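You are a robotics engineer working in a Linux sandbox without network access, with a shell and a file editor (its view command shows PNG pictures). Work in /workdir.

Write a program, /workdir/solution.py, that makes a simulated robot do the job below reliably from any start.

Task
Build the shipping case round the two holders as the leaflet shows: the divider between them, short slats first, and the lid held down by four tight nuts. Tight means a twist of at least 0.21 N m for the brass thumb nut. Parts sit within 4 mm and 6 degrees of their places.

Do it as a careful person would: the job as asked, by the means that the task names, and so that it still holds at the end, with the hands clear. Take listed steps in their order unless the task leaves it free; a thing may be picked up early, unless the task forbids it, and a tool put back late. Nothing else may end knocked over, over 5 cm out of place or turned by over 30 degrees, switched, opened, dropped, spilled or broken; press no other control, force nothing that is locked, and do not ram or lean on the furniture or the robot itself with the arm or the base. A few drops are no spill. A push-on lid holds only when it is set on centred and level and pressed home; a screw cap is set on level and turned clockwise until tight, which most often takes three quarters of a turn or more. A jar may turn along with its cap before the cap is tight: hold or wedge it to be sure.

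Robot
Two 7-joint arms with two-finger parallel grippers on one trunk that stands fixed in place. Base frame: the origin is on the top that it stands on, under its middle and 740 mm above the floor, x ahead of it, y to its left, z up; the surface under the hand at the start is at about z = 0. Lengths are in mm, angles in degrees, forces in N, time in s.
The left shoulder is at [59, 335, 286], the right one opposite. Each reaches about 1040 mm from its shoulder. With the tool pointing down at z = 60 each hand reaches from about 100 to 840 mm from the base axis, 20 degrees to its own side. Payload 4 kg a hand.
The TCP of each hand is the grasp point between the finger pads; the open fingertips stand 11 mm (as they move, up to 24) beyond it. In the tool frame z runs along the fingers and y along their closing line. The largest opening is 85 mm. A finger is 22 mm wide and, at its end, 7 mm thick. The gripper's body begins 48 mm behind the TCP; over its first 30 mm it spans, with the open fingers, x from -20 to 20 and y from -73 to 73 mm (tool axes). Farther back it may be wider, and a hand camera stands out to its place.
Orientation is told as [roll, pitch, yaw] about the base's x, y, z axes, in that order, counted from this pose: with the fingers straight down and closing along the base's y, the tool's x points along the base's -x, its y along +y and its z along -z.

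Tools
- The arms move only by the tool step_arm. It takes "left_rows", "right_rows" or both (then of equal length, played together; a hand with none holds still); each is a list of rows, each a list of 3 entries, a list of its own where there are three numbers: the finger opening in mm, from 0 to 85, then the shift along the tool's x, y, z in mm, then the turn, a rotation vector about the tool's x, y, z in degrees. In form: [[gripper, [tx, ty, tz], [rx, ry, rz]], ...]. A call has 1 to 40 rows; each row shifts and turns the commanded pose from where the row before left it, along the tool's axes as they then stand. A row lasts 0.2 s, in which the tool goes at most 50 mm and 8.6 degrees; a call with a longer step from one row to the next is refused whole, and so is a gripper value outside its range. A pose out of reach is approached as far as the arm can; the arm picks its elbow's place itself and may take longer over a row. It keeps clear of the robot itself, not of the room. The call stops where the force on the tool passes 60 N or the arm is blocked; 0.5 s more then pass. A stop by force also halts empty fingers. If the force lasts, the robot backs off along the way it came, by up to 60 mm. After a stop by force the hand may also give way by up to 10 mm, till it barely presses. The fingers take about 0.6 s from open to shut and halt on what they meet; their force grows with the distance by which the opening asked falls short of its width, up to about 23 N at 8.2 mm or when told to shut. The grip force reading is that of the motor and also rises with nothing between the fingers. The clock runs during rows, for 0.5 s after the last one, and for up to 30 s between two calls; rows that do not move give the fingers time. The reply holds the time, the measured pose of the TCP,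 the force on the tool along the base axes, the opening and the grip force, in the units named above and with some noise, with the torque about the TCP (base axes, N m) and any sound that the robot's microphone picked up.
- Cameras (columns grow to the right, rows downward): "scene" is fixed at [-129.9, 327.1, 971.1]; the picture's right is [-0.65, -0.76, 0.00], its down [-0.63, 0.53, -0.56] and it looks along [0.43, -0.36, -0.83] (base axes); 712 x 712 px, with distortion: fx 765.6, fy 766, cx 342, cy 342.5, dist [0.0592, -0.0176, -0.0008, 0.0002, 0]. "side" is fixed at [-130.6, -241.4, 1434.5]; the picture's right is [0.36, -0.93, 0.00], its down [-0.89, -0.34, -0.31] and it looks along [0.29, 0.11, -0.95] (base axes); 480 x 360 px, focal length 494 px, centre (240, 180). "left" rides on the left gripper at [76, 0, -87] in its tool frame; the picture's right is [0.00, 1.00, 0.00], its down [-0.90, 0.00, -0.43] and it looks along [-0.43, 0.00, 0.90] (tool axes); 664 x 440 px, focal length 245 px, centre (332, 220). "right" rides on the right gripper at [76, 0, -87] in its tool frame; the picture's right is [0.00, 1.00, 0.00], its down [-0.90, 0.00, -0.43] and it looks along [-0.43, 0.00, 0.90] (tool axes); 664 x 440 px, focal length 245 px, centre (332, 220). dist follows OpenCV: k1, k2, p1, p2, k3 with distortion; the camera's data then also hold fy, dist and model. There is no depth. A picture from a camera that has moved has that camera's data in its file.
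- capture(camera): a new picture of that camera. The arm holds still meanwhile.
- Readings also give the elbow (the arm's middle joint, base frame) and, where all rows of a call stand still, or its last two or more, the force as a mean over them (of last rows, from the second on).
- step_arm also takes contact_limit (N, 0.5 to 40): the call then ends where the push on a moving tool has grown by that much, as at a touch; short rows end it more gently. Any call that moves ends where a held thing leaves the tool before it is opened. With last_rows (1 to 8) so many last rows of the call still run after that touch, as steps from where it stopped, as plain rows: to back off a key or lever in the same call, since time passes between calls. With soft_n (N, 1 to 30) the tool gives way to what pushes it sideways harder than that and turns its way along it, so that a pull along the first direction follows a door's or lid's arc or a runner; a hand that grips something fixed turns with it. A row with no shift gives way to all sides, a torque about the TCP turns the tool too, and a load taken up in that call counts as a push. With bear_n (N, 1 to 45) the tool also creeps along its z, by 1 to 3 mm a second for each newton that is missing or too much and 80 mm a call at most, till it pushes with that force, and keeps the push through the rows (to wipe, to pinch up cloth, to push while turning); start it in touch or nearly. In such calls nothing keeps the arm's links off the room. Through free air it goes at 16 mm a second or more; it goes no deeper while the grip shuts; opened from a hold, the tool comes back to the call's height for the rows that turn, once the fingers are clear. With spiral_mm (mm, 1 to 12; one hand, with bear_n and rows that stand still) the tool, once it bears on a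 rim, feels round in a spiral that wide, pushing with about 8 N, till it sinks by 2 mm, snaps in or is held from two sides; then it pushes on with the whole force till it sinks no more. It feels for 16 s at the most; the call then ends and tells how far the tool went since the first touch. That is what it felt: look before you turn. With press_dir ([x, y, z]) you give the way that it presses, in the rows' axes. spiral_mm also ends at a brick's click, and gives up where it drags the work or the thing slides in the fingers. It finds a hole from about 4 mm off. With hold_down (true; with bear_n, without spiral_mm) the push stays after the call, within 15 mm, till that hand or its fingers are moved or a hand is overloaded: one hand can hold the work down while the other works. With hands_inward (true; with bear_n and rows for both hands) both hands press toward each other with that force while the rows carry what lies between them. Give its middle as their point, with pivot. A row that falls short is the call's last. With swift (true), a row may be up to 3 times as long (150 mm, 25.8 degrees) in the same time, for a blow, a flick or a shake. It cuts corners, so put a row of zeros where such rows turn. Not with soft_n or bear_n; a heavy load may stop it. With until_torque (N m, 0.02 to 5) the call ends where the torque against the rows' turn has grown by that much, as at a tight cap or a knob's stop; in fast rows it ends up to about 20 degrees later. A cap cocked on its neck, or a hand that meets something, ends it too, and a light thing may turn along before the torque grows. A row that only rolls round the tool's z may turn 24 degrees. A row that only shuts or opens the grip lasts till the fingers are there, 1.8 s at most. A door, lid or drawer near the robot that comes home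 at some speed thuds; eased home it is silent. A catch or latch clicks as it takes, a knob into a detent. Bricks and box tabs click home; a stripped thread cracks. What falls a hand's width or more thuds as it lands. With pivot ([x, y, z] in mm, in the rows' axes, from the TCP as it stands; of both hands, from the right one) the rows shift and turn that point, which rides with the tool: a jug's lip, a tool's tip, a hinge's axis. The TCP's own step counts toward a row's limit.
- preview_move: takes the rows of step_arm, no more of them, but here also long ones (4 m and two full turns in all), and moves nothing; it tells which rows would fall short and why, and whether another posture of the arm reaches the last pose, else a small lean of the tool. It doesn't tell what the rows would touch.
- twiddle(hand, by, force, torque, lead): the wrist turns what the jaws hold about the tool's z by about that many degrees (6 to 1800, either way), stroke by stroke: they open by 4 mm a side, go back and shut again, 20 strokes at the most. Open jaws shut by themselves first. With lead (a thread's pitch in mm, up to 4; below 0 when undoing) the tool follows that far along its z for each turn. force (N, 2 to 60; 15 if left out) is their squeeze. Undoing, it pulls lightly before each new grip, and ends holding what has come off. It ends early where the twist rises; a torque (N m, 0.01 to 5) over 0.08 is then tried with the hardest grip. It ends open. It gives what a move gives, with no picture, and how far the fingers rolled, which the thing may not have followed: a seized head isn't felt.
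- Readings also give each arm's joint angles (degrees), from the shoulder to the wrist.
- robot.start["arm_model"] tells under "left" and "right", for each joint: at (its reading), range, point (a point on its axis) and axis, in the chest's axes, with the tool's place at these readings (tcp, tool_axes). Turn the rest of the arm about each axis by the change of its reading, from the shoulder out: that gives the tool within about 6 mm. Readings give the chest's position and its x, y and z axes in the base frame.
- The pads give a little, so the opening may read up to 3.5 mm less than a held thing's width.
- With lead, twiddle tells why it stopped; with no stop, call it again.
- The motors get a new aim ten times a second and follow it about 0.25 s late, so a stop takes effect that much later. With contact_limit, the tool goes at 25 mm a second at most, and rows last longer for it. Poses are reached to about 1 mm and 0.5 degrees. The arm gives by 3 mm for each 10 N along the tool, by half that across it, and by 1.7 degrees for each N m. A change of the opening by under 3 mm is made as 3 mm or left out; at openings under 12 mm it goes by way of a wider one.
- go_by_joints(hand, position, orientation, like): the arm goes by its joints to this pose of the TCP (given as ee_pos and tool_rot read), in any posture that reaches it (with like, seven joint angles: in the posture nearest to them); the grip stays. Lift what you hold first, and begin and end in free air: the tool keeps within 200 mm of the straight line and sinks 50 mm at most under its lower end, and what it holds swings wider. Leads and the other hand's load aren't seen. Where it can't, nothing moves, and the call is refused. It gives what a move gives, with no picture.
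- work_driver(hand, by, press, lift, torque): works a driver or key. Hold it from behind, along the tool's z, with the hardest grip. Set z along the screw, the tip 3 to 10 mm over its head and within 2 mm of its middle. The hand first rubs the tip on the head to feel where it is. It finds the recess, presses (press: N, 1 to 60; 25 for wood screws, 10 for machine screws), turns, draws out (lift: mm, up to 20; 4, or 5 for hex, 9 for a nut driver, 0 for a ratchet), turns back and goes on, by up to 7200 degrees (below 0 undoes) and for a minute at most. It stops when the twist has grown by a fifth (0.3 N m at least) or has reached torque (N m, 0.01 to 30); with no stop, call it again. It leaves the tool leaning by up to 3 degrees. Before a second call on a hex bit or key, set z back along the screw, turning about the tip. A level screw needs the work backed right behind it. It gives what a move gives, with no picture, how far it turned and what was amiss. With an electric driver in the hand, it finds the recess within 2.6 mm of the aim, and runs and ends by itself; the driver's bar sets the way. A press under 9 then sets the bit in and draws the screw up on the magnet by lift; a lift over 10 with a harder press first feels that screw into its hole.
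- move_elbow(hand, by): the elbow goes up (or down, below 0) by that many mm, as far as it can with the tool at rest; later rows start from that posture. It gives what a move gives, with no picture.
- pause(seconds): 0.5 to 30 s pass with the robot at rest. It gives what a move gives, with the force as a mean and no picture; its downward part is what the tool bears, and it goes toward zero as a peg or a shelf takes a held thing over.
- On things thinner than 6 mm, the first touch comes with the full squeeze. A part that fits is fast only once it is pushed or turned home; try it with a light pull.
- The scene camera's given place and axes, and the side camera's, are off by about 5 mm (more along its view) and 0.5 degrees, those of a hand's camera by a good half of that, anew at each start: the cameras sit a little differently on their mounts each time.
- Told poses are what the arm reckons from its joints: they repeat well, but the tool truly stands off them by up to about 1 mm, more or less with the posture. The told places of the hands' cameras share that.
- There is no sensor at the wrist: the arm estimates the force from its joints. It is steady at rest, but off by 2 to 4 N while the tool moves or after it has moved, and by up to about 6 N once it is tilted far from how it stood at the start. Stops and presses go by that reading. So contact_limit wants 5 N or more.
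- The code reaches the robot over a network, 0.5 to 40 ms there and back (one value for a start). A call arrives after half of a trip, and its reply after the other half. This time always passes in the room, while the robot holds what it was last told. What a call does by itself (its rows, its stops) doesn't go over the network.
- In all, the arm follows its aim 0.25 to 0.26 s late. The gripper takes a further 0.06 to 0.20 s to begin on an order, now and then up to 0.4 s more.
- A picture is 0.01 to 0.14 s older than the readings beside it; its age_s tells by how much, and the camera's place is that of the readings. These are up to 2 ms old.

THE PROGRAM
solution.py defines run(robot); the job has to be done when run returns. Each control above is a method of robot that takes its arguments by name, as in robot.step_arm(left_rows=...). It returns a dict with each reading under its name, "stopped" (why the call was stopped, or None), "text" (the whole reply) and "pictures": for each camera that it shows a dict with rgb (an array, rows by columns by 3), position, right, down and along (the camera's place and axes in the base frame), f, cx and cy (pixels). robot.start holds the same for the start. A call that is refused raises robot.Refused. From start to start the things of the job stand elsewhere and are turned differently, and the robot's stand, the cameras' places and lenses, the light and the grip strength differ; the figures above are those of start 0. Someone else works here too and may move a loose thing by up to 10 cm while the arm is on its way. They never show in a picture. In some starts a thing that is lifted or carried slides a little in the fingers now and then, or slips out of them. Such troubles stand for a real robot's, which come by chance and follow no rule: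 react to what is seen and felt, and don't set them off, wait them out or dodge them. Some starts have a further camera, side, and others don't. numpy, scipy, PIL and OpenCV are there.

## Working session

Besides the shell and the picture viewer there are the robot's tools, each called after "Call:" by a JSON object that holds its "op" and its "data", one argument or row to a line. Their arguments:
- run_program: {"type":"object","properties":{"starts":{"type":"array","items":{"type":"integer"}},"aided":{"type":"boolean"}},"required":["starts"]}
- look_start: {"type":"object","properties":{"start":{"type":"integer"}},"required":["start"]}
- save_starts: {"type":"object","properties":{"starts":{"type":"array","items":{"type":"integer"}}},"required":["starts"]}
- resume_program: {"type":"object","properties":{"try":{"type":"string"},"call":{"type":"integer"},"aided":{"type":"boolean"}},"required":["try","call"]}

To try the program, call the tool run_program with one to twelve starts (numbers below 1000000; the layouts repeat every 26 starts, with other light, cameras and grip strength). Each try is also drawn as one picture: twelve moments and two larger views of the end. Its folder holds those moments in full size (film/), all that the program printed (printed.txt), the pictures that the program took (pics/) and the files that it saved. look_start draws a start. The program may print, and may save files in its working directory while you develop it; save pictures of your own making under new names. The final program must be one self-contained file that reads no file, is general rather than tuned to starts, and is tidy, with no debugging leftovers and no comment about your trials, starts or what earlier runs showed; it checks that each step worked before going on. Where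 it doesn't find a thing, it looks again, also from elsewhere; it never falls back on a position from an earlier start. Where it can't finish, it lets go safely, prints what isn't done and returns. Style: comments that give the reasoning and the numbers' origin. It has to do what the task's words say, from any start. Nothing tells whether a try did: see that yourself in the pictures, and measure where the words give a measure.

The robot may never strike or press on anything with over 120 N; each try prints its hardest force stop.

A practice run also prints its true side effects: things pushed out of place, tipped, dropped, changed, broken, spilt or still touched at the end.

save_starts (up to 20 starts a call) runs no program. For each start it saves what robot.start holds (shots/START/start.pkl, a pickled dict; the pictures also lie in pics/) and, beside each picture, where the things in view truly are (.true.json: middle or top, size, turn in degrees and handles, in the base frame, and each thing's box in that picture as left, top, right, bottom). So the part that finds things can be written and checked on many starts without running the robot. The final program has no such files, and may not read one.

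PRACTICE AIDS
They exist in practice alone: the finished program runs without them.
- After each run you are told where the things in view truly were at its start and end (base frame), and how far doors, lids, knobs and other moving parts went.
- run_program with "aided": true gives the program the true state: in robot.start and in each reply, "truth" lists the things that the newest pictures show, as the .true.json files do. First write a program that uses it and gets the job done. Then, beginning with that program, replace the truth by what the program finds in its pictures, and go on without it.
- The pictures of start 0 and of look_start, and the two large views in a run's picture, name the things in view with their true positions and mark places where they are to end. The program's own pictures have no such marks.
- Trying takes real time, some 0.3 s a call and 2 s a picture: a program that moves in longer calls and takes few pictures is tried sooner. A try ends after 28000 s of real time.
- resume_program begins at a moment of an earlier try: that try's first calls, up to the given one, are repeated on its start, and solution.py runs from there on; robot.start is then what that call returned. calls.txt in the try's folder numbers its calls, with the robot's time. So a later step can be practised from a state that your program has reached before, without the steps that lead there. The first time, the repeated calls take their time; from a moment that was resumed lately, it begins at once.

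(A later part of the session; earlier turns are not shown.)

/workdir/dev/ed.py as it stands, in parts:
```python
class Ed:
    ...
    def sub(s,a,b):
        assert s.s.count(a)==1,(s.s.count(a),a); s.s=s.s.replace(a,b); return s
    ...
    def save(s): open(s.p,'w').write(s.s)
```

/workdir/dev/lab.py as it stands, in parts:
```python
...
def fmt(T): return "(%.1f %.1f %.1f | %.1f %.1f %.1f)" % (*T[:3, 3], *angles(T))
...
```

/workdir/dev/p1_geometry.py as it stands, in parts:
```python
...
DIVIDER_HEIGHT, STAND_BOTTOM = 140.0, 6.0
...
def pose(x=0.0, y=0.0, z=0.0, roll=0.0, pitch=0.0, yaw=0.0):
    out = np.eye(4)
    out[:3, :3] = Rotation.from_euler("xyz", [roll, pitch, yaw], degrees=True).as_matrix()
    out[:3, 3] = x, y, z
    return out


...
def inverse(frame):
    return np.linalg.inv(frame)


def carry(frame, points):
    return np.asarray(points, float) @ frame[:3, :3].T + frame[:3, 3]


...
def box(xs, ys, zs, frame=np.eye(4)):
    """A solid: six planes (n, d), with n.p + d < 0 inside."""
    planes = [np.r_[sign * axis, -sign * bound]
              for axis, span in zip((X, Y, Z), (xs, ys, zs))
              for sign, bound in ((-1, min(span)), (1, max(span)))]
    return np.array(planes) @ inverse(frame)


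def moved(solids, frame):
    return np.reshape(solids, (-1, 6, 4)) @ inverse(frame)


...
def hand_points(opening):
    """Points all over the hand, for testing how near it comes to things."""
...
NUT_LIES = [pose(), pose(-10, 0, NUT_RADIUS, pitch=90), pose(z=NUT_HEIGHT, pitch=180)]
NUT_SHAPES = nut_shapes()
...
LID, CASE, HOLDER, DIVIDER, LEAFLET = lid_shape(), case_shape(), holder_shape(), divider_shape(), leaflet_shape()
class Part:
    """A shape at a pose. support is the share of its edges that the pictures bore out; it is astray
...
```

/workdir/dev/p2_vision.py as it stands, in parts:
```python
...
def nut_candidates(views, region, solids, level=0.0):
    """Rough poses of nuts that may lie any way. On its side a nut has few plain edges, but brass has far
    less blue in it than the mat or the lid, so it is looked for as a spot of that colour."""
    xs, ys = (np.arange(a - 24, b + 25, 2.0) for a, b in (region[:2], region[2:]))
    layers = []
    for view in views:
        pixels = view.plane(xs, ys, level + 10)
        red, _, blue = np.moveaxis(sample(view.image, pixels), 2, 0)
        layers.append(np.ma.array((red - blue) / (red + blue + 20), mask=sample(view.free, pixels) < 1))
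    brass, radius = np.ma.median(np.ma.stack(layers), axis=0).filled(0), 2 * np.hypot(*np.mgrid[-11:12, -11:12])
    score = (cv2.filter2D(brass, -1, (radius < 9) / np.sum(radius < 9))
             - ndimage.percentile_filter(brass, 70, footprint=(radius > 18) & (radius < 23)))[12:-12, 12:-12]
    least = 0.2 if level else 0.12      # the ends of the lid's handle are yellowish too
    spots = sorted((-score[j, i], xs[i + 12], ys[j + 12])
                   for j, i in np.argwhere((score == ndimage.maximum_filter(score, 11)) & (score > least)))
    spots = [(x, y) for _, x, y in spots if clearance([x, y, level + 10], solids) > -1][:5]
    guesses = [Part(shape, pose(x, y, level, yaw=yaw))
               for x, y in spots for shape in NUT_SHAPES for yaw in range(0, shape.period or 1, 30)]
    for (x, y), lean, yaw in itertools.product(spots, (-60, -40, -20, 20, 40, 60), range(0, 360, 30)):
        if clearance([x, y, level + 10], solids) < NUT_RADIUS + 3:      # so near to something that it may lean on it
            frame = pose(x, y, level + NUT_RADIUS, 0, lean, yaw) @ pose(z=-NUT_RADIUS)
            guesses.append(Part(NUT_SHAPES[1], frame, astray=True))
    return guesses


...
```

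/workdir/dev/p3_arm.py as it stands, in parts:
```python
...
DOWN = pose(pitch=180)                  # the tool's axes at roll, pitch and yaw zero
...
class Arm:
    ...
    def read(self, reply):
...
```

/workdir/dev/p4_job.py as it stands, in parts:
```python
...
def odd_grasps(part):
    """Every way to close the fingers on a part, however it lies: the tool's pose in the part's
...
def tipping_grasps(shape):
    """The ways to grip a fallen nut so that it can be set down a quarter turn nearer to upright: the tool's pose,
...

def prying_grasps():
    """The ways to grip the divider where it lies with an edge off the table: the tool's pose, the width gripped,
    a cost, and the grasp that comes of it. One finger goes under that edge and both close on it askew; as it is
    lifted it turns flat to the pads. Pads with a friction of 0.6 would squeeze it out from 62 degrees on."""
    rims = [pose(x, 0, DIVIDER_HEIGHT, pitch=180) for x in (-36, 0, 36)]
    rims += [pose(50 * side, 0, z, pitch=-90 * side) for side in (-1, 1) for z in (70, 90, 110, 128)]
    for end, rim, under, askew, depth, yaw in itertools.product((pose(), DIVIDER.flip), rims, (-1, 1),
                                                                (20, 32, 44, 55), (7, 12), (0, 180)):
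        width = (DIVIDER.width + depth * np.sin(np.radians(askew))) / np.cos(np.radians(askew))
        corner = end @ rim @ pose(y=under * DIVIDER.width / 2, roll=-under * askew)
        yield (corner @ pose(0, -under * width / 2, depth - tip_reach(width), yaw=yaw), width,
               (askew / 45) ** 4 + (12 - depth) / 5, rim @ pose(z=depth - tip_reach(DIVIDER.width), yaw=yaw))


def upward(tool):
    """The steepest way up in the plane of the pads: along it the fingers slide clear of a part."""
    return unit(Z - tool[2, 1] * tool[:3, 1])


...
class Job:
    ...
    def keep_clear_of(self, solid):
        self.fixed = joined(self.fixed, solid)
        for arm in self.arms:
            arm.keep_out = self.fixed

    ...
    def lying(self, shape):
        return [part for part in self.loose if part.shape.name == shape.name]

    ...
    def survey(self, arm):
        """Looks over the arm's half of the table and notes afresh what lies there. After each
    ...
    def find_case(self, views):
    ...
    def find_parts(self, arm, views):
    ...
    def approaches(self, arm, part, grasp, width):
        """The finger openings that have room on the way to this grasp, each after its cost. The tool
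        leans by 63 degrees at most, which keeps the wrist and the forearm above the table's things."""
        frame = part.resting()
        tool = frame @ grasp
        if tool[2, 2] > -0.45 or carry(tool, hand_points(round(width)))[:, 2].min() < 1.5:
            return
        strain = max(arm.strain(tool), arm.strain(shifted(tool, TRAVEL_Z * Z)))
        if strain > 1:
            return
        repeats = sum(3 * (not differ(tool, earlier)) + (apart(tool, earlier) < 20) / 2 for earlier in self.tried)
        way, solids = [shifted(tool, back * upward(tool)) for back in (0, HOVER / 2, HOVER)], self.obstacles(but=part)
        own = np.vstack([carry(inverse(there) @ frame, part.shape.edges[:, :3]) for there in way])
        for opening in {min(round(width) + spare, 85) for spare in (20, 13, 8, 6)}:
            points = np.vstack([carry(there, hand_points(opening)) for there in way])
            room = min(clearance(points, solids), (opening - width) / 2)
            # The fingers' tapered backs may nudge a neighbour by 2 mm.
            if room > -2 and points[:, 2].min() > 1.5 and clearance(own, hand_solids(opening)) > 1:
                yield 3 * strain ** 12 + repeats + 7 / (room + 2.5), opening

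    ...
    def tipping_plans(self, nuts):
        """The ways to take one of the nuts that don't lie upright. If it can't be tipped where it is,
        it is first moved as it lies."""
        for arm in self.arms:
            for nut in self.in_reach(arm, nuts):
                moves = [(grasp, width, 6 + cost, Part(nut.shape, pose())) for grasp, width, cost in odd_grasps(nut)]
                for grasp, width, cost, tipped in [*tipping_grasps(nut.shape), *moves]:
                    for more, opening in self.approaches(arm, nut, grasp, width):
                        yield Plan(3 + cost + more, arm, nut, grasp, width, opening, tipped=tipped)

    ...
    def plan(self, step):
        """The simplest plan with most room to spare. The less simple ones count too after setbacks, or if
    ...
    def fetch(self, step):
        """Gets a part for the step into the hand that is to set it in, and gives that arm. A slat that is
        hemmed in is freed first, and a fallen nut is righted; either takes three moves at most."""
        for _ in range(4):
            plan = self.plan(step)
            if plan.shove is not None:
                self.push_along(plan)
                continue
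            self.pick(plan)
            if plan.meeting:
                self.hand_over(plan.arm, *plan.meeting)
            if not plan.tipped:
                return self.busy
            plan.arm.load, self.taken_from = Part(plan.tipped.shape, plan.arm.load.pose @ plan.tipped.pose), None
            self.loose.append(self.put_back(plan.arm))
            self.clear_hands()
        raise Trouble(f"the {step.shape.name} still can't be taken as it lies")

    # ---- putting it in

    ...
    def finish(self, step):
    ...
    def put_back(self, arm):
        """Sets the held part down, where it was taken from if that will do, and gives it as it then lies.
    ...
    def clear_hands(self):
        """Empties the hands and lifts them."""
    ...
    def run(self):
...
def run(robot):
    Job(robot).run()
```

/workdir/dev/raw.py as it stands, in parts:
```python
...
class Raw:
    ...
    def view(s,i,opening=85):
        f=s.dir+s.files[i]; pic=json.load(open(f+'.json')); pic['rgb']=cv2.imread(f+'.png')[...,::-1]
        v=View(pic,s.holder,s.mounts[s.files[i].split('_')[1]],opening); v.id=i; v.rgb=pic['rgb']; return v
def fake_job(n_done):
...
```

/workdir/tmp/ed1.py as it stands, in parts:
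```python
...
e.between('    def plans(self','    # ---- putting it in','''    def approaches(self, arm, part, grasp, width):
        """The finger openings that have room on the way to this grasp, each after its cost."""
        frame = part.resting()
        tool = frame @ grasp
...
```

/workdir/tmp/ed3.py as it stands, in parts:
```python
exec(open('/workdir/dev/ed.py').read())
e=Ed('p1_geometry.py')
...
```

```bash
cd /workdir && cat dev/p3_arm.py; cat dev/raw.py; cat tmp/a142.py; cat dev/dropper.py; cat dev/tail.py; ls dev; ls keep
```

```text
# ---------------------------------------------------------------- moving

DOWN = pose(pitch=180)                  # the tool's axes at roll, pitch and yaw zero
UPPER_ARM, FOREARM, WRIST = 421.0, 314.0, 310.0     # from the arm model; the last one ends at the TCP
UPRIGHT = 280                           # with the wrist this far out from the shoulder the upper arm is upright
TRAVEL_Z = ROD_TOP + 18                 # nothing on the table is taller than the rods
TOUCH = 8                               # N; the force reading is off by up to 4 N in motion


def lean_and_yaw(tool):
    """The tool's turn from straight down as a lean about a level axis (x, y) and then a yaw.
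    Unlike roll and pitch, this stays well defined when the tool lies level."""
    x, y, z = (tool @ DOWN)[2, :3]
    lean = unit([y, -x, 0]) * np.degrees(np.arccos(np.clip(z, -1, 1)))
    level = tool @ DOWN @ twist(np.r_[0, 0, 0, -lean])
    return np.r_[lean[:2], np.degrees(np.arctan2(level[1, 0], level[0, 0]))]


class Trouble(Exception):
    """A step didn't go as planned. It may be tried again after a new look."""


class Arm:
    """One hand: where it is, what it holds, and how to move it and look with it."""

    def __init__(self, robot, name):
        self.robot, self.name, self.side = robot, name, 1 if name == "left" else -1
        start = robot.start
        self.shoulder = np.add(start["chest position"], start["arm_model"][name]["point"][1])
        self.grip, self.idle_twist = float(np.clip(start[name + "_grip_width"], 0, 85)), 0.0
        self.read(start)
        self.holder = inverse(self.tool) @ camera_pose(start["pictures"][name])
        self.mount, self.calibrated = np.zeros(6), False
        self.load = None                # the part in the fingers, with its pose in the tool frame
        self.slipped_at = None          # where a part fell from them that hasn't been found yet
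        self.keep_out = joined()        # the solids that stand higher than the rods

    def read(self, reply):
        self.tool = pose(*reply[self.name + "_ee_pos"], *reply[self.name + "_tool_rot"]) @ DOWN
        self.opening, self.joints = reply[self.name + "_grip_width"], reply[self.name + "_joint angles"]
        # The twist against a clockwise turn. Its zero wanders, so it is averaged while the fingers are open.
        reading = -float(np.dot(reply[self.name + "_moment"], self.tool[:3, 2]))
        if self.grip > 0:
            self.idle_twist += (reading - self.idle_twist) / 5
        self.twist = reading - self.idle_twist

    def look(self):
        """A picture is up to 0.14 s older than the camera's told place, so the arm is left to settle first."""
        self.read(self.robot.pause(seconds=0.5))
        picture = self.robot.capture(camera=self.name)["pictures"][self.name]
        return View(picture, self.holder, self.mount, self.opening, self.load.solids() if self.load else ())

    # ---- what the arm can reach

    def middle_yaw(self, tool):
        """The middle of the last joint's range lies 140 degrees round from the arm's own direction."""
        x, y, _ = carry(tool, -WRIST * Z) - self.shoulder
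        return np.degrees(np.arctan2(y, x)) + 140 * self.side

    def yaw(self, tool):
        """The tool's yaw, counted within that range, so that no move winds past the joint's stop."""
        middle = self.middle_yaw(tool)
        return middle + (lean_and_yaw(tool)[2] - middle + 180) % 360 - 180

    def polar(self, tool):
        """The wrist's distance and bearing from the shoulder, seen from above; the TCP's height;
        and the tool's lean and yaw."""
        x, y, _ = carry(tool, -WRIST * Z) - self.shoulder
        return np.r_[np.hypot(x, y), np.degrees(np.arctan2(y, x)), tool[2, 3], lean_and_yaw(tool)[:2], self.yaw(tool)]

    def from_polar(self, distance, bearing, z, roll, pitch, yaw):
        tool = pose(z=z, yaw=yaw) @ twist([0, 0, 0, roll, pitch, 0]) @ DOWN
        wrist = self.shoulder + carry(pose(yaw=bearing), distance * X)
        return shifted(tool, (wrist + WRIST * tool[:3, 2]) * (1, 1, 0))

    def strain(self, tool):
        """How near the pose is to the joints' limits; it is in reach below 1. The elbow's range
        keeps the wrist 243 to 734 mm from the shoulder, and the wrist bends by up to 117 degrees."""
        line = carry(tool, -WRIST * Z) - self.shoulder
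        length, out = np.linalg.norm(line), unit(line)
        cosine = np.clip((FOREARM ** 2 + length ** 2 - UPPER_ARM ** 2) / (2 * FOREARM * length), -1, 1)
        forearm = out * cosine - unit(Z - out[2] * out) * np.sqrt(1 - cosine ** 2)
        bend = np.degrees(np.arccos(forearm @ tool[:3, 2]))
        return max(abs(length - 488) / 236, bend / 112, abs(self.yaw(tool) - self.middle_yaw(tool)) / 176)

    def bulk(self):
        """Points on the hand and its load, in the tool frame."""
        points = hand_points(round(self.opening))
        if self.load is None:
            return points
        shape = self.load.shape
        return np.vstack([points, carry(self.load.pose, np.vstack([shape.feet, shape.edges[::3, :3]]))])

    def aloft(self, tool):
        """The pose raised until fingers and load clear everything on the table."""
        return shifted(tool, max(TRAVEL_Z - carry(tool, self.bulk())[:, 2].min(), 0) * Z)

    # ---- rows

    def between(self, start, end, shares):
        """Poses on the way from start to end, on an arc round the shoulder."""
        a, b = self.polar(start), self.polar(end)
        return [self.from_polar(*(a + share * (b - a))) for share in shares]

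    def rows(self, way, step):
        """Rows along the poses, of at most step mm and 8.2 degrees (the limits are 50 and 8.6), with
        a half step at each end for a gentle start and stop."""
        rows = []
        for start, end in itertools.pairwise(way):
            marks = self.between(start, end, np.arange(9) / 8)
            eighths = [untwist(inverse(a) @ b) for a, b in itertools.pairwise(marks)]
            count = int(np.ceil(8 * (np.linalg.norm(np.reshape(eighths, (8, 2, 3)), axis=2) / (step, 8.2)).max()))
            shares = [0, 1] if count < 2 else np.clip((np.arange(count + 2) - 0.5) / count, 0, 1)
            for a, b in itertools.pairwise(self.between(start, end, shares)):
                row = untwist(inverse(a) @ b)
                rows.append([self.grip, row[:3].tolist(), row[3:].tolist()])
        return rows

    def send(self, rows, **options):
        for first in range(0, len(rows), 40):
            reply = self.robot.step_arm(**{self.name + "_rows": rows[first:first + 40]}, **options)
            self.read(reply)
            if self.load and self.opening < self.load.shape.width - 4:
                name, self.load, self.slipped_at = self.load.shape.name, None, self.tool[:2, 3]
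                raise Trouble(f"the {name} slipped out of the fingers")
            if reply["stopped"]:
                return reply["stopped"]
        return None

    def play(self, rows, **options):
        """Plays the rows; gives the reason if the tool didn't get to their end. Rows are always
        counted from the measured pose, so the joints' lag doesn't add up from move to move."""
        aim = functools.reduce(np.matmul, (twist(np.r_[shift, turn]) for _, shift, turn in rows), self.tool)
        stopped = self.send(rows, **options)
        miss = untwist(inverse(aim) @ self.tool)
        if stopped or (np.linalg.norm(miss[:3]) < 10 and np.linalg.norm(miss[3:]) < 3):
            return stopped
        self.send(self.rows([aim, self.tool], 47))      # only a stop calls the commanded pose back by itself
        return "out of reach"

    # ---- moves

    def move(self, *targets):
        """Through free air; slowly with a nut, which would roll far if it were thrown."""
        stopped = self.play(self.rows([self.tool, *targets], 20 if self.load and self.load.shape in NUT_SHAPES else 47))
        if stopped:
            raise Trouble(f"the {self.name} hand didn't get where it was sent: {stopped}")

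    def feel(self, target, force=TOUCH):
        """Slowly toward the target; True if a touch ended the move."""
        return self.play(self.rows([self.tool, target], 5), contact_limit=force) is not None

        self.grip = float(opening)
        self.play([[self.grip, [0, 0, 0], [0, 0, 0]]])

    def roll(self, turn, lead=0.0, **options):
        """Turns the tool about its own z, following a thread of that lead; True if it was stopped."""
        count = int(abs(turn) // 23.9) + 1
        return self.play([[self.grip, [0, 0, lead * turn / 360 / count], [0, 0, turn / count]]] * count,
                         **options) is not None

    def route(self, start, end):
        """The way between two raised poses. A turn made with the upper arm upright winds the shoulder up,
        and swings the load against the arm's column. So wide turns are made farther out, if there is room.
        A leaning tool swings wide as it turns; where that has no room, it is set straight for the turn."""
        a, b = self.polar(start), self.polar(end)
        ways = [[start, end]] if np.abs(a - b)[[1, 5]].max() < 30 else []
        for kept, distance, lift in itertools.product((1, 0), UPRIGHT + np.array([150, 100, 50]), (0, 70, 140)):
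            turn = [self.from_polar(max(kept * out, distance), bearing, z + lift, kept * roll, kept * pitch, yaw)
                    for out, bearing, z, roll, pitch, yaw in (a, b)]
            ways.append([start, *turn, end])
        bulk = self.bulk()

        def room(tools):
            points = np.vstack([carry(tool, bulk) for tool in tools])
            return (min(clearance(points, self.keep_out), points[:, 2].min() - TRAVEL_Z + 35, 30)
                    - 300 * max(max(map(self.strain, tools)) - 1, 0))

        enough, rooms = room([start, end]) - 3, []
        for way in ways:
            legs = itertools.pairwise(way)
            rooms.append(room([tool for leg in legs for tool in self.between(*leg, np.arange(16) / 16)]))
            if rooms[-1] > enough:
                break
        return ways[np.argmax(rooms)]

    def travel(self, target):
        """Up, across and down to the target."""
        if self.wound_up():
            self.unwind()
        way = [self.tool, *self.route(self.aloft(self.tool), self.aloft(target)), target]
        self.move(*(a for before, a in itertools.pairwise(way[:-1]) if differ(a, before) and differ(a, target)), target)

    def park(self):
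        """To its own side, clear of where the other hand works."""
        rest = pose(420, 500 * self.side, 300, yaw=40 * self.side) @ DOWN
        if apart(self.tool, rest) > 30:
            self.travel(rest)

    # ---- the posture

    def last_joint(self, tool):
        """About where the last joint stands at that pose in the usual posture."""
        return 20 - self.side * (self.yaw(tool) - self.middle_yaw(tool))

    def wound_up(self):
        """The arm picks its own elbow, and may come to stand with its shoulder turned half round, or
        with its wrist on the far side of the last joint's stop."""
        first, second, third, *_, last = self.joints
        return second < -15 or max(abs(first), abs(third)) > 145 or abs(last - self.last_joint(self.tool)) > 180

    def unwind(self):
        """Back to the usual posture. With the upper arm upright the first and third joints turn about
        the same line, so there they can be turned back without the hand swinging far."""
        _, bearing, *_, yaw = self.polar(self.tool)
        self.play(self.rows([self.tool, self.aloft(self.tool), self.from_polar(330, bearing, 430, 0, 0, yaw)], 47))
        target = self.from_polar(350, bearing, 430, 0, 0, bearing + 90 * self.side)
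        try:
            self.read(self.robot.move_elbow(hand=self.name, by=100))
            self.read(self.robot.go_by_joints(
                hand=self.name, position=target[:3, 3].tolist(), orientation=angles(target @ DOWN).tolist(),
                like=[float(-bearing * self.side), 5, 0, 80, 0, 95, float(self.last_joint(target))]))
        except self.robot.Refused as refusal:
            print(f"The {self.name} arm keeps its posture: {refusal}")
"""views from a final-build run's pictures: R=Raw('046_start142'); R.view(978)"""
exec(open('/workdir/dev/lab.py').read().split("if __name__")[0])
import os
class Raw:
    def __init__(s,name):
        s.dir=('/workdir/keep/' if os.path.isdir('/workdir/keep/'+name) else '/workdir/runs/')+name+'/pics/'
        s.files={int(f.split('_')[0]):f[:-4] for f in os.listdir(s.dir) if f.endswith('.png') and not f.startswith('000')}
        s.ids=sorted(s.files)
        s.holder=pose(76,0,-87); s.holder[:3,:3]=Rotation.from_matrix(np.array([[0,1,0],[-.9026,0,-.4305],[-.4305,0,.9026]]).T).as_matrix()
        s.mounts={}
        for h in ('left','right'):
            s.mounts[h]=np.zeros(6)
            s.mounts[h],n=calibrate([s.view(i) for i in [i for i in s.ids if h in s.files[i]][:6]])
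    def view(s,i,opening=85):
        f=s.dir+s.files[i]; pic=json.load(open(f+'.json')); pic['rgb']=cv2.imread(f+'.png')[...,::-1]
        v=View(pic,s.holder,s.mounts[s.files[i].split('_')[1]],opening); v.id=i; v.rgb=pic['rgb']; return v
def fake_job(n_done):
    job=Job.__new__(Job); job.steps=leaflet_steps(); job.case=None; job.built=[]; job.tight=[]; job.loose=[]; job.fixed=joined(); job.arms=[]
    job.tried=[]; job.setbacks=0; job.awaited=None
    for name,side in (('right',-1),('left',1)):
        a=Arm.__new__(Arm); a.name,a.side=name,side; a.shoulder=np.array([59.,335*side,286]); a.calibrated=True; a.load=None; a.opening=85; job.arms.append(a)
    for x, y, _ in [arm.shoulder for arm in job.arms] + [(0, 0, 0)]:
        job.keep_clear_of(box((x - 50, x + 50), (y - 50, y + 50), (0, 340)))
    job.keep_clear_of(box((670, 900), (-1000, 1000), (0, 1000)))
    for st in job.steps[:n_done]: job.finish(st)
    return job
exec(open('/workdir/dev/raw.py').read())
R=Raw('046_start142'); ims=[]
for a,b in ((978,1012),(978,994),(1015,1049),(1095,1128),(1131,1165),(1207,1237),(1240,1274)):
    job=fake_job(22)
    vs=[R.view(i) for i in R.ids if a<=i<=b]; t=time.time()
    job.find_case(vs); print(fmt(job.case.pose),job.case.support,time.time()-t); t=time.time()
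    g=nut_candidates(vs,(110,660,-100,690),joined()); print({(tuple(p.pose[:2,3]),round(clearance([*p.pose[:2,3],10],job.obstacles()),1)) for p in g})
    job.find_parts(job.arms[1],vs); print(time.time()-t)
    for p in job.loose: print('  FOUND',NUT_SHAPES.index(p.shape),fmt(p.pose),p.support, p.astray)
    job.loose=[]
    g=nut_candidates(vs,(110,660,-100,690),job.obstacles())
    fits=[fit(q.shape,q.pose,vs,LEANING if q.astray else LYING,solids=job.obstacles(),reaches=(4,4,2.5,1.5,1.5)) for q in g]
    fits.sort(key=lambda p:-p.support)
    for p in fits[:3]: print('    ',NUT_SHAPES.index(p.shape),fmt(p.pose),'%.2f'%p.support,woodenness(p,vs,job.obstacles()),clearance(carry(p.pose,p.shape.inner),job.obstacles()))
# practice only: lets go of the load at a chosen row of a carry, as a slip would
_rng = np.random.default_rng(0); _drop = dict(rows=None, n=0)
def DROP(shape, n): return None
_pick = Job.pick
def _pick2(self, plan):
    part = plan.part; _drop["n"] += 1; _drop["rows"] = DROP(part.shape, _drop["n"])
    if _drop["rows"] is not None: _say("~~ will drop", part.shape.name, "after rows", _drop["rows"])
    return _pick(self, plan)
Job.pick = _pick2
_send = Arm.send
def _send2(self, rows, **options):
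    k = _drop["rows"]
    if self.load is None or k is None: return _send(self, rows, **options)
    if len(rows) > 36: return _send2(self, rows[:36], **options) or _send2(self, rows[36:], **options)
    if k >= len(rows):
        _drop["rows"] -= len(rows); return _send(self, rows, **options)
    _drop["rows"] = None; w = self.load.shape.width + 7
    _say("~~ dropping near", _fmt(functools.reduce(np.matmul, (twist(np.r_[s, t]) for _, s, t in rows[:k + 1]), self.tool), True))
    self.read(self.robot.step_arm(**{self.name + "_rows": rows[:k] + [[w, *r[1:]] for r in rows[k:k + 3]] + [[w, [0, 0, 0], [0, 0, 0]]]}))
    return _send(self, [[0.0, [0, 0, 0], [0, 0, 0]]])
Arm.send = _send2
def _seed(job):
    global _rng
    _rng = np.random.default_rng(int(abs(job.arms[0].robot.start["right_ee_pos"][0]) * 1000 + abs(job.arms[0].robot.start["left_ee_pos"][1]) * 10))


# ================================================================ debugging (dev builds only)
import pickle, time, traceback, os, base64
_LOG = open("log.txt", "w"); _FITS = []; _VIEWS = []; _T0 = time.time()
_SHAPES = {s.name: s for s in globals().values() if isinstance(s, Shape)}
_SHAPES.update(nut1=NUT_SHAPES[1], nut2=NUT_SHAPES[2]); _KEY = {id(s): k for k, s in _SHAPES.items()}
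def _nm(s): return _KEY.get(id(s), s.name)
def _say(*a):
    print(*a, file=_LOG); _LOG.flush()
def _fmt(T, tool=False):
    return "(%.1f %.1f %.1f | %.1f %.1f %.1f)" % (*T[:3, 3], *angles(T @ DOWN if tool else T))

class _Proxy:
    def __init__(s, robot, n):
        s._r, s.n, s.start, s.Refused, s.t = robot, n, robot.start, robot.Refused, 0
    def __getattr__(s, name):
        def call(**kw):
            s.n += 1; t0 = time.time()
            try: out = getattr(s._r, name)(**kw)
            except s.Refused as e: _say("#%d REFUSED %s" % (s.n, name), str(e)[:300]); raise
            if name in ("capture", "pause"): return out
            if name == "preview_move": _say("#%d preview" % s.n, out["text"][:600]); return out
            h = kw.get("hand") or ("left" if "left_rows" in kw else "right")
            s.t = out["time"]
            extra = [l for l in out["text"].split("\n") if l.startswith("heard") or (name != "step_arm" and not l.startswith(("left", "right", "chest", "time")))]
            _say("#%d t%.1f r%.1f %s %s" % (s.n, s.t, time.time() - t0, name, h), {k: (len(v) if k.endswith("rows") else np.round(v, 1).tolist() if isinstance(v, list) else v) for k, v in kw.items() if k != "hand"}, out[h + "_ee_pos"], out[h + "_tool_rot"],
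                 "F", out[h + "_ft_force"], "M", out[h + "_moment"], "w", out[h + "_grip_width"], "g%.0f" % out[h + "_gripper_force"], "q", np.round(out[h + "_joint angles"]).astype(int).tolist(), (out["stopped"] or "")[:150], extra or "")
            return out
        return call

_look = Arm.look
def _look2(self):
    v = _look(self); v.id = self.robot.n
    _VIEWS.append(dict(id=v.id, hand=self.name, told=v.told, holder=self.holder, mount=self.mount.copy(), opening=v.opening, load=v.load))
    return v
Arm.look = _look2
_fit = fit; _quiet = [0]; _steady = [0]
def fit(shape, guess, views, *a, **k):
    p = _fit(shape, guess, views, *a, **k)
    if not _quiet[0] and shape.name != "hole":
        inh = bool(np.allclose(views[0].tool, np.eye(4)))
        if inh and a[0] is STEADY: _steady[0] = len(_FITS)
        _FITS.append(dict(shape=_nm(shape), guess=guess, pose=p.pose, support=p.support, views=[v.id for v in views], in_hand=inh, a=a, k=k))
        if not (inh and a[0] is SLID and not np.allclose(guess, _FITS[_steady[0]]["guess"])): _say("   fit%d" % (len(_FITS) - 1), _nm(shape), "hand" if inh else "", [v.id for v in views], _fmt(p.pose), "moved", np.round(untwist(inverse(guess) @ p.pose), 1).tolist(), "s%.2f" % p.support)
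    return p
_detect = detect
def detect(shape, *a, **k):
    _quiet[0] += 1; t = time.time()
    try: ps = _detect(shape, *a, **k)
    finally: _quiet[0] -= 1
    _say("   detect", shape[0].shape.name if shape else "nothing", "%.1fs" % (time.time() - t), *[_nm(p.shape)[3:4].strip("rgdi") + _fmt(p.pose) + "s%.2f" % p.support for p in ps])
    return ps
_detect_astray = detect_astray
def detect_astray(shape, *a, **k):
    _quiet[0] += 1; t = time.time()
    try: ps = _detect_astray(shape, *a, **k)
    finally: _quiet[0] -= 1
    _say("   astray", shape.name, "%.1fs" % (time.time() - t), *[_fmt(p.pose) + "s%.2f" % p.support for p in ps])
    return ps
_plan = Job.plan
def _plan2(self, step):
    t = time.time(); p = _plan(self, step)
    _say("   plan %.1fs cost %.1f" % (time.time() - t, p.cost), p.arm.name, _nm(p.part.shape), "ASTRAY" if p.part.astray else "", _fmt(p.part.pose), "tool", _fmt(p.part.pose @ p.grasp, True), "w%.0f o%.0f" % (p.width, p.opening),
         "MEET " + _fmt(p.meeting[0], True) + _fmt(p.meeting[0] @ inverse(p.grasp if p.settled is None else p.settled) @ p.meeting[1], True) if p.meeting else "",
         "" if p.settled is None else "PRY", "" if p.shove is None else "SHOVE %s" % p.shove.round())
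    return p
Job.plan = _plan2
_in_place = Job.in_place
def _in_place2(self, step, views, *a):
    _quiet[0] += len(views) > 1
    try: r = _in_place(self, step, views, *a)
    finally: _quiet[0] -= len(views) > 1
    if len(views) > 1: _say("   in_place", step.shape.name, r)
    return r
Job.in_place = _in_place2
_calibrate = calibrate
def calibrate(views):
    m = _calibrate(views); _say("   calibrate", np.round(m[0], 2), m[1]); return m
_find_case = Job.find_case
def _find_case2(self, views):
    _quiet[0] += 1
    try: _find_case(self, views)
    finally: _quiet[0] -= 1
    _say("   case", _fmt(self.case.pose), "s%.2f" % self.case.support)
Job.find_case = _find_case2
_misfit = Job.misfit
def _misfit2(self, *a):
    m = _misfit(self, *a); _say("   misfit %.2f" % m[0], np.round(m[1], 1)); return m
Job.misfit = _misfit2
_ll = Job.locate_load
def _ll2(self, arm):
    v = _ll(arm)
    if not np.allclose(arm.load.pose, _FITS[_steady[0]]["pose"]): _say("   SLID to", _fmt(arm.load.pose), "s%.2f" % arm.load.support)
    return v
Job.locate_load = _ll2
_tinit = Trouble.__init__
def _tinit2(self, *a):
    _tinit(self, *a); _say("!! TROUBLE", *a)
Trouble.__init__ = _tinit2

def _pp(p): return p and (p.shape.name, p.pose, p.support)
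def _up(p): return p and Part(_SHAPES[p[0]], p[1], p[2])
class _P(pickle.Pickler):
    def persistent_id(s, o):
        if isinstance(o, Shape): return "S" + _nm(o)
        if isinstance(o, _Proxy): return "robot"
    def reducer_override(s, o):
        if type(o).__name__ in ("Job", "Arm", "Part", "Step", "Tightening") and not isinstance(o, type): return (dict, (), None, None, iter([("__c", type(o).__name__), *[kv for kv in vars(o).items() if kv[0] != "mishaps"]]))
        return NotImplemented
def _dump(job):
    import io; f = io.BytesIO(); _P(f).dump(job); return f.getvalue()
def _restore(robot, data):
    import io
    class U(pickle.Unpickler):
        def persistent_load(s, k): return robot if k == "robot" else _SHAPES[k[1:]]
    memo = {}
    def build(o):
        if isinstance(o, list): return [build(x) for x in o]
        if isinstance(o, dict) and "__c" in o:
            if id(o) not in memo:
                c = globals()[o["__c"]]; memo[id(o)] = n = c.__new__(c); vars(n).update({k: build(v) for k, v in o.items() if k != "__c"})
            return memo[id(o)]
        return o
    raw = U(io.BytesIO(data)).load(); job = build(raw); job.setbacks = 0
    if robot:
        job.mishaps = (Trouble, robot.Refused)
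        for arm in job.arms: arm.read(robot.start)
    return job
_STATES = {}
def _mark(job, what):
    n = job.arms[0].robot.n; _STATES[n] = _dump(job)
    _say("== call %d real %.0fs:" % (n, time.time() - _T0), what)
def _marked(name):
    f = getattr(Job, name)
    def g(self, *a, **k):
        _mark(self, "%s, %d steps left, next %s" % (name, len(self.steps), getattr(self.steps[0].shape, "name", "tighten") if self.steps else "")); return f(self, *a, **k)
    setattr(Job, name, g)
for _n in ("put_in", "survey", "insert", "tighten", "hand_over"):
    if hasattr(Job, _n): _marked(_n)

_RESUME = None
def experiment(job): job.run()
#EXPERIMENT
def run(robot):
    job = None
    try:
        if _RESUME:
            n, d = pickle.loads(base64.b64decode(_RESUME)); proxy = _Proxy(robot, n); job = _restore(proxy, d)
        else:
            proxy = _Proxy(robot, 0); job = Job(proxy)
        experiment(job)
    except Exception:
        traceback.print_exc(); _say(traceback.format_exc())
    finally:
        if job: _mark(job, "end")
        pickle.dump(dict(fits=_FITS, views=_VIEWS, states=_STATES), open("log.pkl", "wb"))
        print("end: real %.0f s, robot %.0f s, %d calls, %d steps left" % (time.time() - _T0, proxy.t, proxy.n, len(job.steps)))
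base.py
build.py
cal1.py
cal2.py
dropper.py
e1.py
e10.py
e11.py
e12.py
e13.py
e13b.py
e14.py
e2.py
e3.py
e4.py
e5.py
e6.py
e7.py
e8.py
e9.py
ed.py
fallen.py
geo.py
he0.pkl
lab.py
ld0.py
lg
meas.py
meas2.py
mont.py
new1.py
nonuts.py
p1_geometry.py
p2_vision.py
p3_arm.py
p4_job.py
raw.py
t1.py
t10.py
t2.py
t3.py
t4.py
t5.py
t6.py
t7.py
t8.py
t9.py
tail.py
042_start31
046_start136
046_start138
046_start142
046_start144
```

```bash
cd /workdir && cat > tmp/ed51.py <<'EOF'
exec(open('/workdir/dev/ed.py').read())
Ed('p4_job.py').sub('''def prying_grasps():''', '''def moving_grasps(nut):
    """The same for the grips by which it is only moved. As it may lean on something, it is
    set down in any lie in which the tool stands steeply enough and clear of the table."""
    for (grasp, width, cost), (k, lie) in itertools.product(odd_grasps(nut), enumerate(NUT_LIES)):
        rest = NUT_LIES[1] @ inverse(lie)
        if stands_well(inverse(rest) @ grasp, width):
            yield grasp, width, 5.5 + k / 2 + cost, Part(NUT_SHAPES[k], rest)


def prying_grasps():''').sub('''def upward(tool):''', '''def stands_well(tool, width):
    """Whether the fingers clear the table and the tool leans by 63 degrees at most, which keeps
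    the wrist and the forearm above the table's things."""
    return tool[2, 2] < -0.45 and carry(tool, hand_points(round(width)))[:, 2].min() > 1.5


def upward(tool):''').sub('''        """The finger openings that have room on the way to this grasp, each after its cost. The tool
        leans by 63 degrees at most, which keeps the wrist and the forearm above the table's things."""
''', '''        """The finger openings that have room on the way to this grasp, each after its cost."""
''').sub('''        if tool[2, 2] > -0.45 or carry(tool, hand_points(round(width)))[:, 2].min() < 1.5:
''', '''        if not stands_well(tool, width):
''').sub('''        """The ways to take one of the nuts that don't lie upright. If it can't be tipped where it is,
        it is first moved as it lies."""
''', '''        """The ways to take one of the nuts that don't lie upright. If it can't be tipped where it is,
        it is first moved."""
''').sub('''                moves = [(grasp, width, 6 + cost, Part(nut.shape, pose())) for grasp, width, cost in odd_grasps(nut)]
                for grasp, width, cost, tipped in [*tipping_grasps(nut.shape), *moves]:
''', '''                for grasp, width, cost, tipped in [*tipping_grasps(nut.shape), *moving_grasps(nut)]:
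''').sub('''            self.loose.append(self.put_back(plan.arm))
            self.clear_hands()
''', '''            self.loose.append(self.put_back(plan.arm))
            self.clear_hands()
            if plan.part.astray:        # while it leans, its two faces are hard to tell apart
                self.survey(plan.arm)
''').save()
Ed('p2_vision.py').sub('solids) > -1][:5]','solids) > -3][:5]').save()
EOF
python3 tmp/ed51.py && cat dev/lab.py | head -30; cat dev/e5.py dev/e9.py; cat dev/e14.py; ls runs | tail -20
```

```text
"""offline helpers: R=Run(8); R.view(id), R.show([fit numbers])"""
import pickle,glob,json,sys,time
exec(''.join(open('/workdir/dev/'+f).read() for f in ('p1_geometry.py','p2_vision.py','p3_arm.py','p4_job.py')))
np.set_printoptions(suppress=True,precision=2,linewidth=200)
SH={s.name:s for s in list(globals().values()) if isinstance(s,Shape)}
SH.update(nut1=NUT_SHAPES[1],nut2=NUT_SHAPES[2])
def fmt(T): return "(%.1f %.1f %.1f | %.1f %.1f %.1f)" % (*T[:3, 3], *angles(T))
class Run:
    def __init__(s,n):
        n,_,st=str(n).partition('_'); s.dir=glob.glob(f'/workdir/runs/{int(n):03d}_start'+(st or '*'))[0]; d=pickle.load(open(s.dir+'/log.pkl','rb'))
        s.fits,s.states=d['fits'],d['states']; s.views={v['id']:v for v in d['views']}
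        s.mounts={}
        for v in d['views']: s.mounts[v['hand']]=v['mount']
        s.files=sorted(glob.glob(s.dir+'/pics/*.png'),key=lambda f:int(f.split('/')[-1].split('_')[0]))
        s.files=[f for f in s.files if not f.split('/')[-1].startswith('000')][-len(s.views):]
        s.file=dict(zip(sorted(s.views),s.files))
    def view(s,i,mount=None):
        v=s.views[i]; T=v['told']
        pic=dict(rgb=cv2.imread(s.file[i])[...,::-1],f=245.,cx=332.,cy=220.,position=T[:3,3],right=T[:3,0],down=T[:3,1],along=T[:3,2])
        w=View(pic,v['holder'],s.mounts[v['hand']] if mount is None else mount,v['opening'],v['load']); w.id=i; w.rgb=pic['rgb']; return w
    def fit_views(s,k):
        f=s.fits[k]; return [s.view(i).in_hand() if f['in_hand'] else s.view(i) for i in f['views']]
    def refit(s,k,**kw):
        f=s.fits[k]; return fit(SH[f['shape']],f['guess'],s.fit_views(k),*f['a'],**{**f['k'],**kw})
    def draw(s,k,which=-1,size=660,part=None):
        f=s.fits[k]; solids=f['k'].get('solids',f['a'][1] if len(f['a'])>1 else ())
        return overlay(s.fit_views(k)[which],SH[f['shape']],f['pose'] if part is None else part.pose,solids,size,'fit%d'%k)
def overlay(v,shape,T,solids=(),size=660,tag=''):
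    rows=usable_edges(v,shape.edges,T,solids)
    if not len(rows): return cv2.resize(v.rgb[...,::-1],(size,size))
# rights the fallen nut, with a survey after each quarter turn for data
def experiment(job):
    arm = job.arms[0]
    for k in range(3):
        job.setbacks = 1; arm.slipped_at = np.array([400., -350]); job.survey(arm); job.setbacks = 0
        job.loose = [p for p in job.loose if p.pose[1, 3] < -200]
        if k and not job.loose: job.loose = [last]
        _mark(job, "tip")
        plan = job.plan(job.steps[0])
        if not plan.tipped: break
        job.pick(plan); arm.look()
        arm.load, job.taken_from = Part(plan.tipped.shape, plan.arm.load.pose @ plan.tipped.pose), None
        last = job.put_back(arm); arm.look(); _say("   put", _nm(last.shape), _fmt(last.pose))
        job.clear_hands(); arm.look()
    job.put_in(job.steps[0])
def experiment(job):
    arm = job.arms[1]; r = arm.robot._r
    def series(tag):
        T = [arm.tool]; ts = []
        for dt in (0, .1, .1, .1, .2, .4):
            time.sleep(dt); o = r.capture(camera="left"); T.append(camera_pose(o["pictures"]["left"]) @ inverse(arm.holder)); ts.append(o.get("time"))
        _say(tag, ts, *[np.round(untwist(inverse(T[-1]) @ t), 1).tolist() for t in T[:-1]], o["pictures"]["left"].get("age_s"), list(o["pictures"]["left"]), list(o))
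    for x, y, z, pitch, yaw in SURVEY[:4]:
        arm.travel(pose(x, y, z, 0, pitch, yaw) @ DOWN); series("survey")
    arm.move(shifted(arm.tool, 100 * Z)); series("up")
    arm.move(shifted(arm.tool, -140 * Z)); series("down")
    arm.feel(shifted(arm.tool, 30 * Z)); series("feel")
    arm.roll(180); series("roll")
def experiment(job):
    for arm in job.arms:
        job.make_way_for(arm)
        for x, y in ((343, 112), (467, 112), (335, 215), (343, 0), (467, 215)):
            tool = pose(x, y * arm.side, 250) @ DOWN
            mid = arm.middle_yaw(tool)
            arm.travel(pose(x, y * arm.side, 250, yaw=mid - arm.side * 157) @ DOWN)
            out = []
            for k in range(10):
                out.append(np.round(arm.joints)[[0, 2, 6]].astype(int).tolist()); arm.roll(-23.8 * arm.side)
            print(arm.name, x, y, out)
            arm.roll(238 * arm.side)
            out = []
            for k in range(6):
                t = arm.robot.t
                arm.roll(-143 * arm.side * (-1) ** k); out.append((np.round(arm.joints)[[0, 2, 6]].astype(int).tolist(), round(arm.robot.t - t, 1)))
            print("   strokes", out)
043_start30
043_start31
044_start13
045_start13
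046_start136
046_start137
046_start138
046_start139
046_start140
046_start141
046_start142
046_start143
046_start144
046_start145
046_start146
046_start147
047_start138
048_start138
049_start0
050_start138
```

```bash
cd /workdir && cat > tmp/b142.py <<'EOF'
exec(open('/workdir/dev/raw.py').read())
R=Raw('046_start142'); ims=[]
for a,b in ((978,1012),(1015,1049),(1095,1128)):
    job=fake_job(22)
    vs=[R.view(i) for i in R.ids if a<=i<=b]; t=time.time()
    job.find_case(vs); print(fmt(job.case.pose),job.case.support,time.time()-t); t=time.time()
    job.find_parts(job.arms[1],vs); print(time.time()-t)
    for p in job.loose: print('  FOUND',NUT_SHAPES.index(p.shape),fmt(p.pose),p.support, p.astray)
    t=time.time()
    plans=sorted(job.tipping_plans(job.loose),key=lambda p:p.cost); print(len(plans),time.time()-t)
    for p in plans[:6]: print('   %.1f'%p.cost,p.arm.name,fmt(p.part.pose@p.grasp@DOWN),p.width,p.opening,NUT_SHAPES.index(p.tipped.shape), fmt(inverse(p.tipped.pose)@p.grasp@DOWN))
EOF
python3 tmp/b142.py; grep -n "" runs/046_start142/calls.txt | sed -n 1,3p; cat runs/046_start142/printed.txt; grep -c capture runs/046_start142/calls.txt; ls keep/046_start142/pics/*.png | wc -l
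```

```text
(400.1 10.4 -1.9 | 0.3 0.1 -1.6) 0.6568867155664222 3.066615581512451
3.7102341651916504
  FOUND 1 (441.2 140.9 3.0 | -2.6 38.3 -94.2) 0.6013628620102215 True
6 0.35814857482910156
   14.5 left (442.6 152.4 28.7 | 3.3 51.7 90.1) 26.0 46 2 (-0.0 0.0 30.0 | 0.0 0.0 -180.0)
   15.0 left (442.6 152.4 28.7 | 3.3 51.7 90.1) 26.0 39 2 (-0.0 0.0 30.0 | 0.0 0.0 -180.0)
   15.5 left (442.6 152.4 28.7 | 3.3 51.7 90.1) 26.0 34 2 (-0.0 0.0 30.0 | 0.0 0.0 -180.0)
   15.7 left (442.6 152.4 28.7 | 3.3 51.7 90.1) 26.0 32 2 (-0.0 0.0 30.0 | 0.0 0.0 -180.0)
   20.4 left (442.6 147.7 33.3 | -2.6 -36.7 -91.0) 26.0 46 2 (6.5 0.0 29.2 | 0.0 15.0 0.0)
   22.6 left (442.4 149.7 26.6 | 3.3 51.7 90.1) 26.0 46 2 (-0.0 0.0 26.5 | 0.0 0.0 -180.0)
(400.6 10.8 -1.9 | 0.4 -0.1 -1.7) 0.6852134146341463 3.16955304145813
3.1091694831848145
  FOUND 1 (441.3 141.7 2.9 | 3.0 -41.8 85.3) 0.5706371191135734 True
12 0.37578701972961426
   13.4 left (442.8 155.3 23.9 | 5.0 63.1 91.9) 26.0 46 0 (6.5 0.0 34.2 | 0.0 15.0 0.0)
   13.7 left (442.8 155.3 23.9 | 5.0 63.1 91.9) 26.0 39 0 (6.5 0.0 34.2 | 0.0 15.0 0.0)
   13.8 left (442.8 155.3 23.9 | 5.0 63.1 91.9) 26.0 34 0 (6.5 0.0 34.2 | 0.0 15.0 0.0)
   13.9 left (442.8 155.3 23.9 | 5.0 63.1 91.9) 26.0 32 0 (6.5 0.0 34.2 | 0.0 15.0 0.0)
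   14.0 left (442.8 151.6 29.3 | 3.4 48.1 89.9) 26.0 46 0 (0.0 0.0 35.0 | 0.0 0.0 0.0)
   14.0 left (442.8 151.6 29.3 | -3.4 -48.1 -90.1) 26.0 46 0 (0.0 0.0 35.0 | 0.0 0.0 -180.0)
(400.2 10.0 -1.6 | 0.2 0.0 -1.6) 0.6312346688470973 3.1772468090057373
3.3427822589874268
  FOUND 1 (441.3 132.6 -0.5 | 1.4 -20.8 85.9) 0.5406032482598608 True
0 0.39127063751220703
1:1 2.0 s step_arm
2:2 2.8 s move_elbow
3:3 16.3 s go_by_joints
Looking again: the short slat isn't where it was.
A nut stands fast at 0.53 N m, -0.8 mm from its seat.
A nut stands fast at 0.55 N m, -0.8 mm from its seat.
A nut stands fast at 0.68 N m, 0.1 mm from its seat.
Looking again: the nut slipped out of the fingers.
Looking again: no nut can be had.
Looking again: the nut isn't where it was.
Looking again: no nut can be had.
Looking again: no nut can be had.
Looking again: no nut can be had.
Looking again: no nut can be had.
Not done: nut, tightening of a nut, tightening of a nut, tightening of a nut.
309
313
```

```bash
cd /workdir && cat dev/e13b.py; cat dev/build.py; python3 - <<'EOF'
import os
ids=sorted(int(f.split('_')[0]) for f in os.listdir('keep/046_start142/pics') if f.endswith('.png') and not f.startswith('000'))
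L=open('runs/046_start142/calls.txt').read().split('\n')
caps=[l for l in L if 'capture' in l]
m=dict(zip(ids,caps))
for i in ids:
    if 955<=i<=990: print(i,m[i])
a=int(m[970].split()[0])
print('\n'.join(L[a-8:a+10]))
EOF
```

```text
# practice only: lays the divider flat and tries to pinch it across a corner
def experiment(job):
    arm = job.arms[1]
    arm.slipped_at = arm.tool[:2, 3]; job.survey(arm)
    part = job.lying(DIVIDER)[0]
    for width, skew in ((66, 45), (50, 45), (66, 45)):
        mid = carry(part.pose, (0, 0, 70)); long = part.pose[:3, 2]
        flat = pose(mid[0], mid[1], 0, yaw=np.degrees(np.arctan2(long[1], long[0])))
        tools = []
        for sx, sy, yaw in itertools.product((-1, 1), (-1, 1), (0, 180)):
            t = flat @ pose(70 * sx, 50 * sy, yaw=np.degrees(np.arctan2(sy, sx))) @ pose(11 - width / 2, 0, 1.0 + tip_reach(width), yaw=yaw) @ DOWN
            tools.append((min(clearance(carry(t, hand_points(80)), job.obstacles(but=part)), 20) - 30 * arm.strain(t) ** 6, len(tools), t))
        t = max(tools)[2]; grasp = inverse(part.pose) @ t
        arm.grip = width + 14.0; arm.travel(shifted(t, 42 * Z)); job.locate_part(part, [arm.look()], job.obstacles(but=part))
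        t[:2, 3] = (part.pose @ grasp)[:2, 3]
        arm.feel(t); arm.look()
        for w in (width - 2, width - 6, width - 10):
            arm.set_grip(w); arm.robot.pause(seconds=1); arm.look(); print("asked", w, "has", arm.opening)
        arm.move(shifted(arm.tool, 60 * Z)); arm.look(); print("lifted", arm.opening)
        arm.robot.pause(seconds=5); arm.look(); print("later", arm.opening)
        arm.feel(t); arm.set_grip(80); arm.move(shifted(arm.tool, 120 * Z))
        part.pose = fit(DIVIDER, part.pose, [arm.look()], (10, 1, 10, 1, 8, 1), reaches=(20, 14, 10, *FAR)).pose
"""build.py [final | debug [RUN CALL] [exp=FILE]]"""
import sys, pickle, base64, glob
d='/workdir/dev/'
src=''.join(open(d+f).read() for f in ('p1_geometry.py','p2_vision.py','p3_arm.py','p4_job.py'))
args=[a for a in sys.argv[1:] if '=' not in a]; opts=dict(a.split('=') for a in sys.argv[1:] if '=' in a)
if args and args[0]=='debug':
    tail=open(d+'tail.py').read()
    if len(args)>2:
        S=pickle.load(open(glob.glob('/workdir/runs/%03d_start%s/log.pkl'%(int(args[1].partition('_')[0]),args[1].partition('_')[2] or '*'))[0],'rb'))['states']; n=int(args[2])
        tail=tail.replace('_RESUME = None','_RESUME = %r'%base64.b64encode(pickle.dumps((n,S[n]))))
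    if 'exp' in opts: tail=tail.replace('#EXPERIMENT',''.join(open(d+f).read() for f in opts['exp'].split(',')))
    src+=tail
open('/workdir/solution.py','w').write(src)
compile(src,'solution.py','exec'); print(len(src.split('\n')),'lines')
958 901 1281.1 s capture
961 904 1285.0 s capture
964 907 1289.3 s capture
967 910 1292.6 s capture
970 913 1296.2 s capture
978 921 1311.9 s capture
981 924 1316.0 s capture
984 927 1320.4 s capture
987 930 1323.1 s capture
990 933 1328.5 s capture
906 1289.3 s pause
907 1289.3 s capture
908 1291.6 s step_arm
909 1292.6 s pause
910 1292.6 s capture
911 1295.1 s step_arm
912 1296.2 s pause
913 1296.2 s capture
914 1296.9 s step_arm
915 1298.3 s step_arm
916 1305.0 s step_arm
917 1306.1 s step_arm
918 1307.0 s step_arm
919 1310.9 s step_arm
920 1311.9 s pause
921 1311.9 s capture
922 1315.0 s step_arm
923 1316.0 s pause
```

```bash
cd /workdir && python3 - <<'EOF'
exec(open('/workdir/dev/raw.py').read())
R=Raw('046_start142')
vs=[R.view(i) for i in R.ids[:6]]
job=fake_job(0); job.find_case(vs); print(fmt(job.case.pose))
job.find_parts(job.arms[0],vs); job.find_parts(job.arms[1],[R.view(i) for i in R.ids[6:12]])
d=job.lying(DIVIDER)[0]
job.keep_clear_of(box((-45, 45), (-18, 18), (-STAND_BOTTOM, 22), d.pose))
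open('dev/e15.py','w').write(f'''# practice only: goes on from the slip of the last nut
def experiment(job):
    for st in job.steps[:22]: job.finish(st)
    job.case = Part(CASE, np.array({job.case.pose.tolist()}))
    job.keep_clear_of(np.array({job.fixed.tolist()}))
    for arm in job.arms: arm.mount = np.array({ {k:v.tolist() for k,v in R.mounts.items()} }[arm.name]); arm.calibrated = True
    arm = job.arms[1]; arm.grip = 0.0; arm.slipped_at = arm.tool[:2, 3]; job.busy = arm; job.stale = [arm]; job.setbacks = 1
    job.run()
''')
EOF
python3 dev/build.py debug exp=e15.py
```

```text
(401.5 7.2 -0.6 | -0.0 -0.0 -0.5)
2069 lines
```

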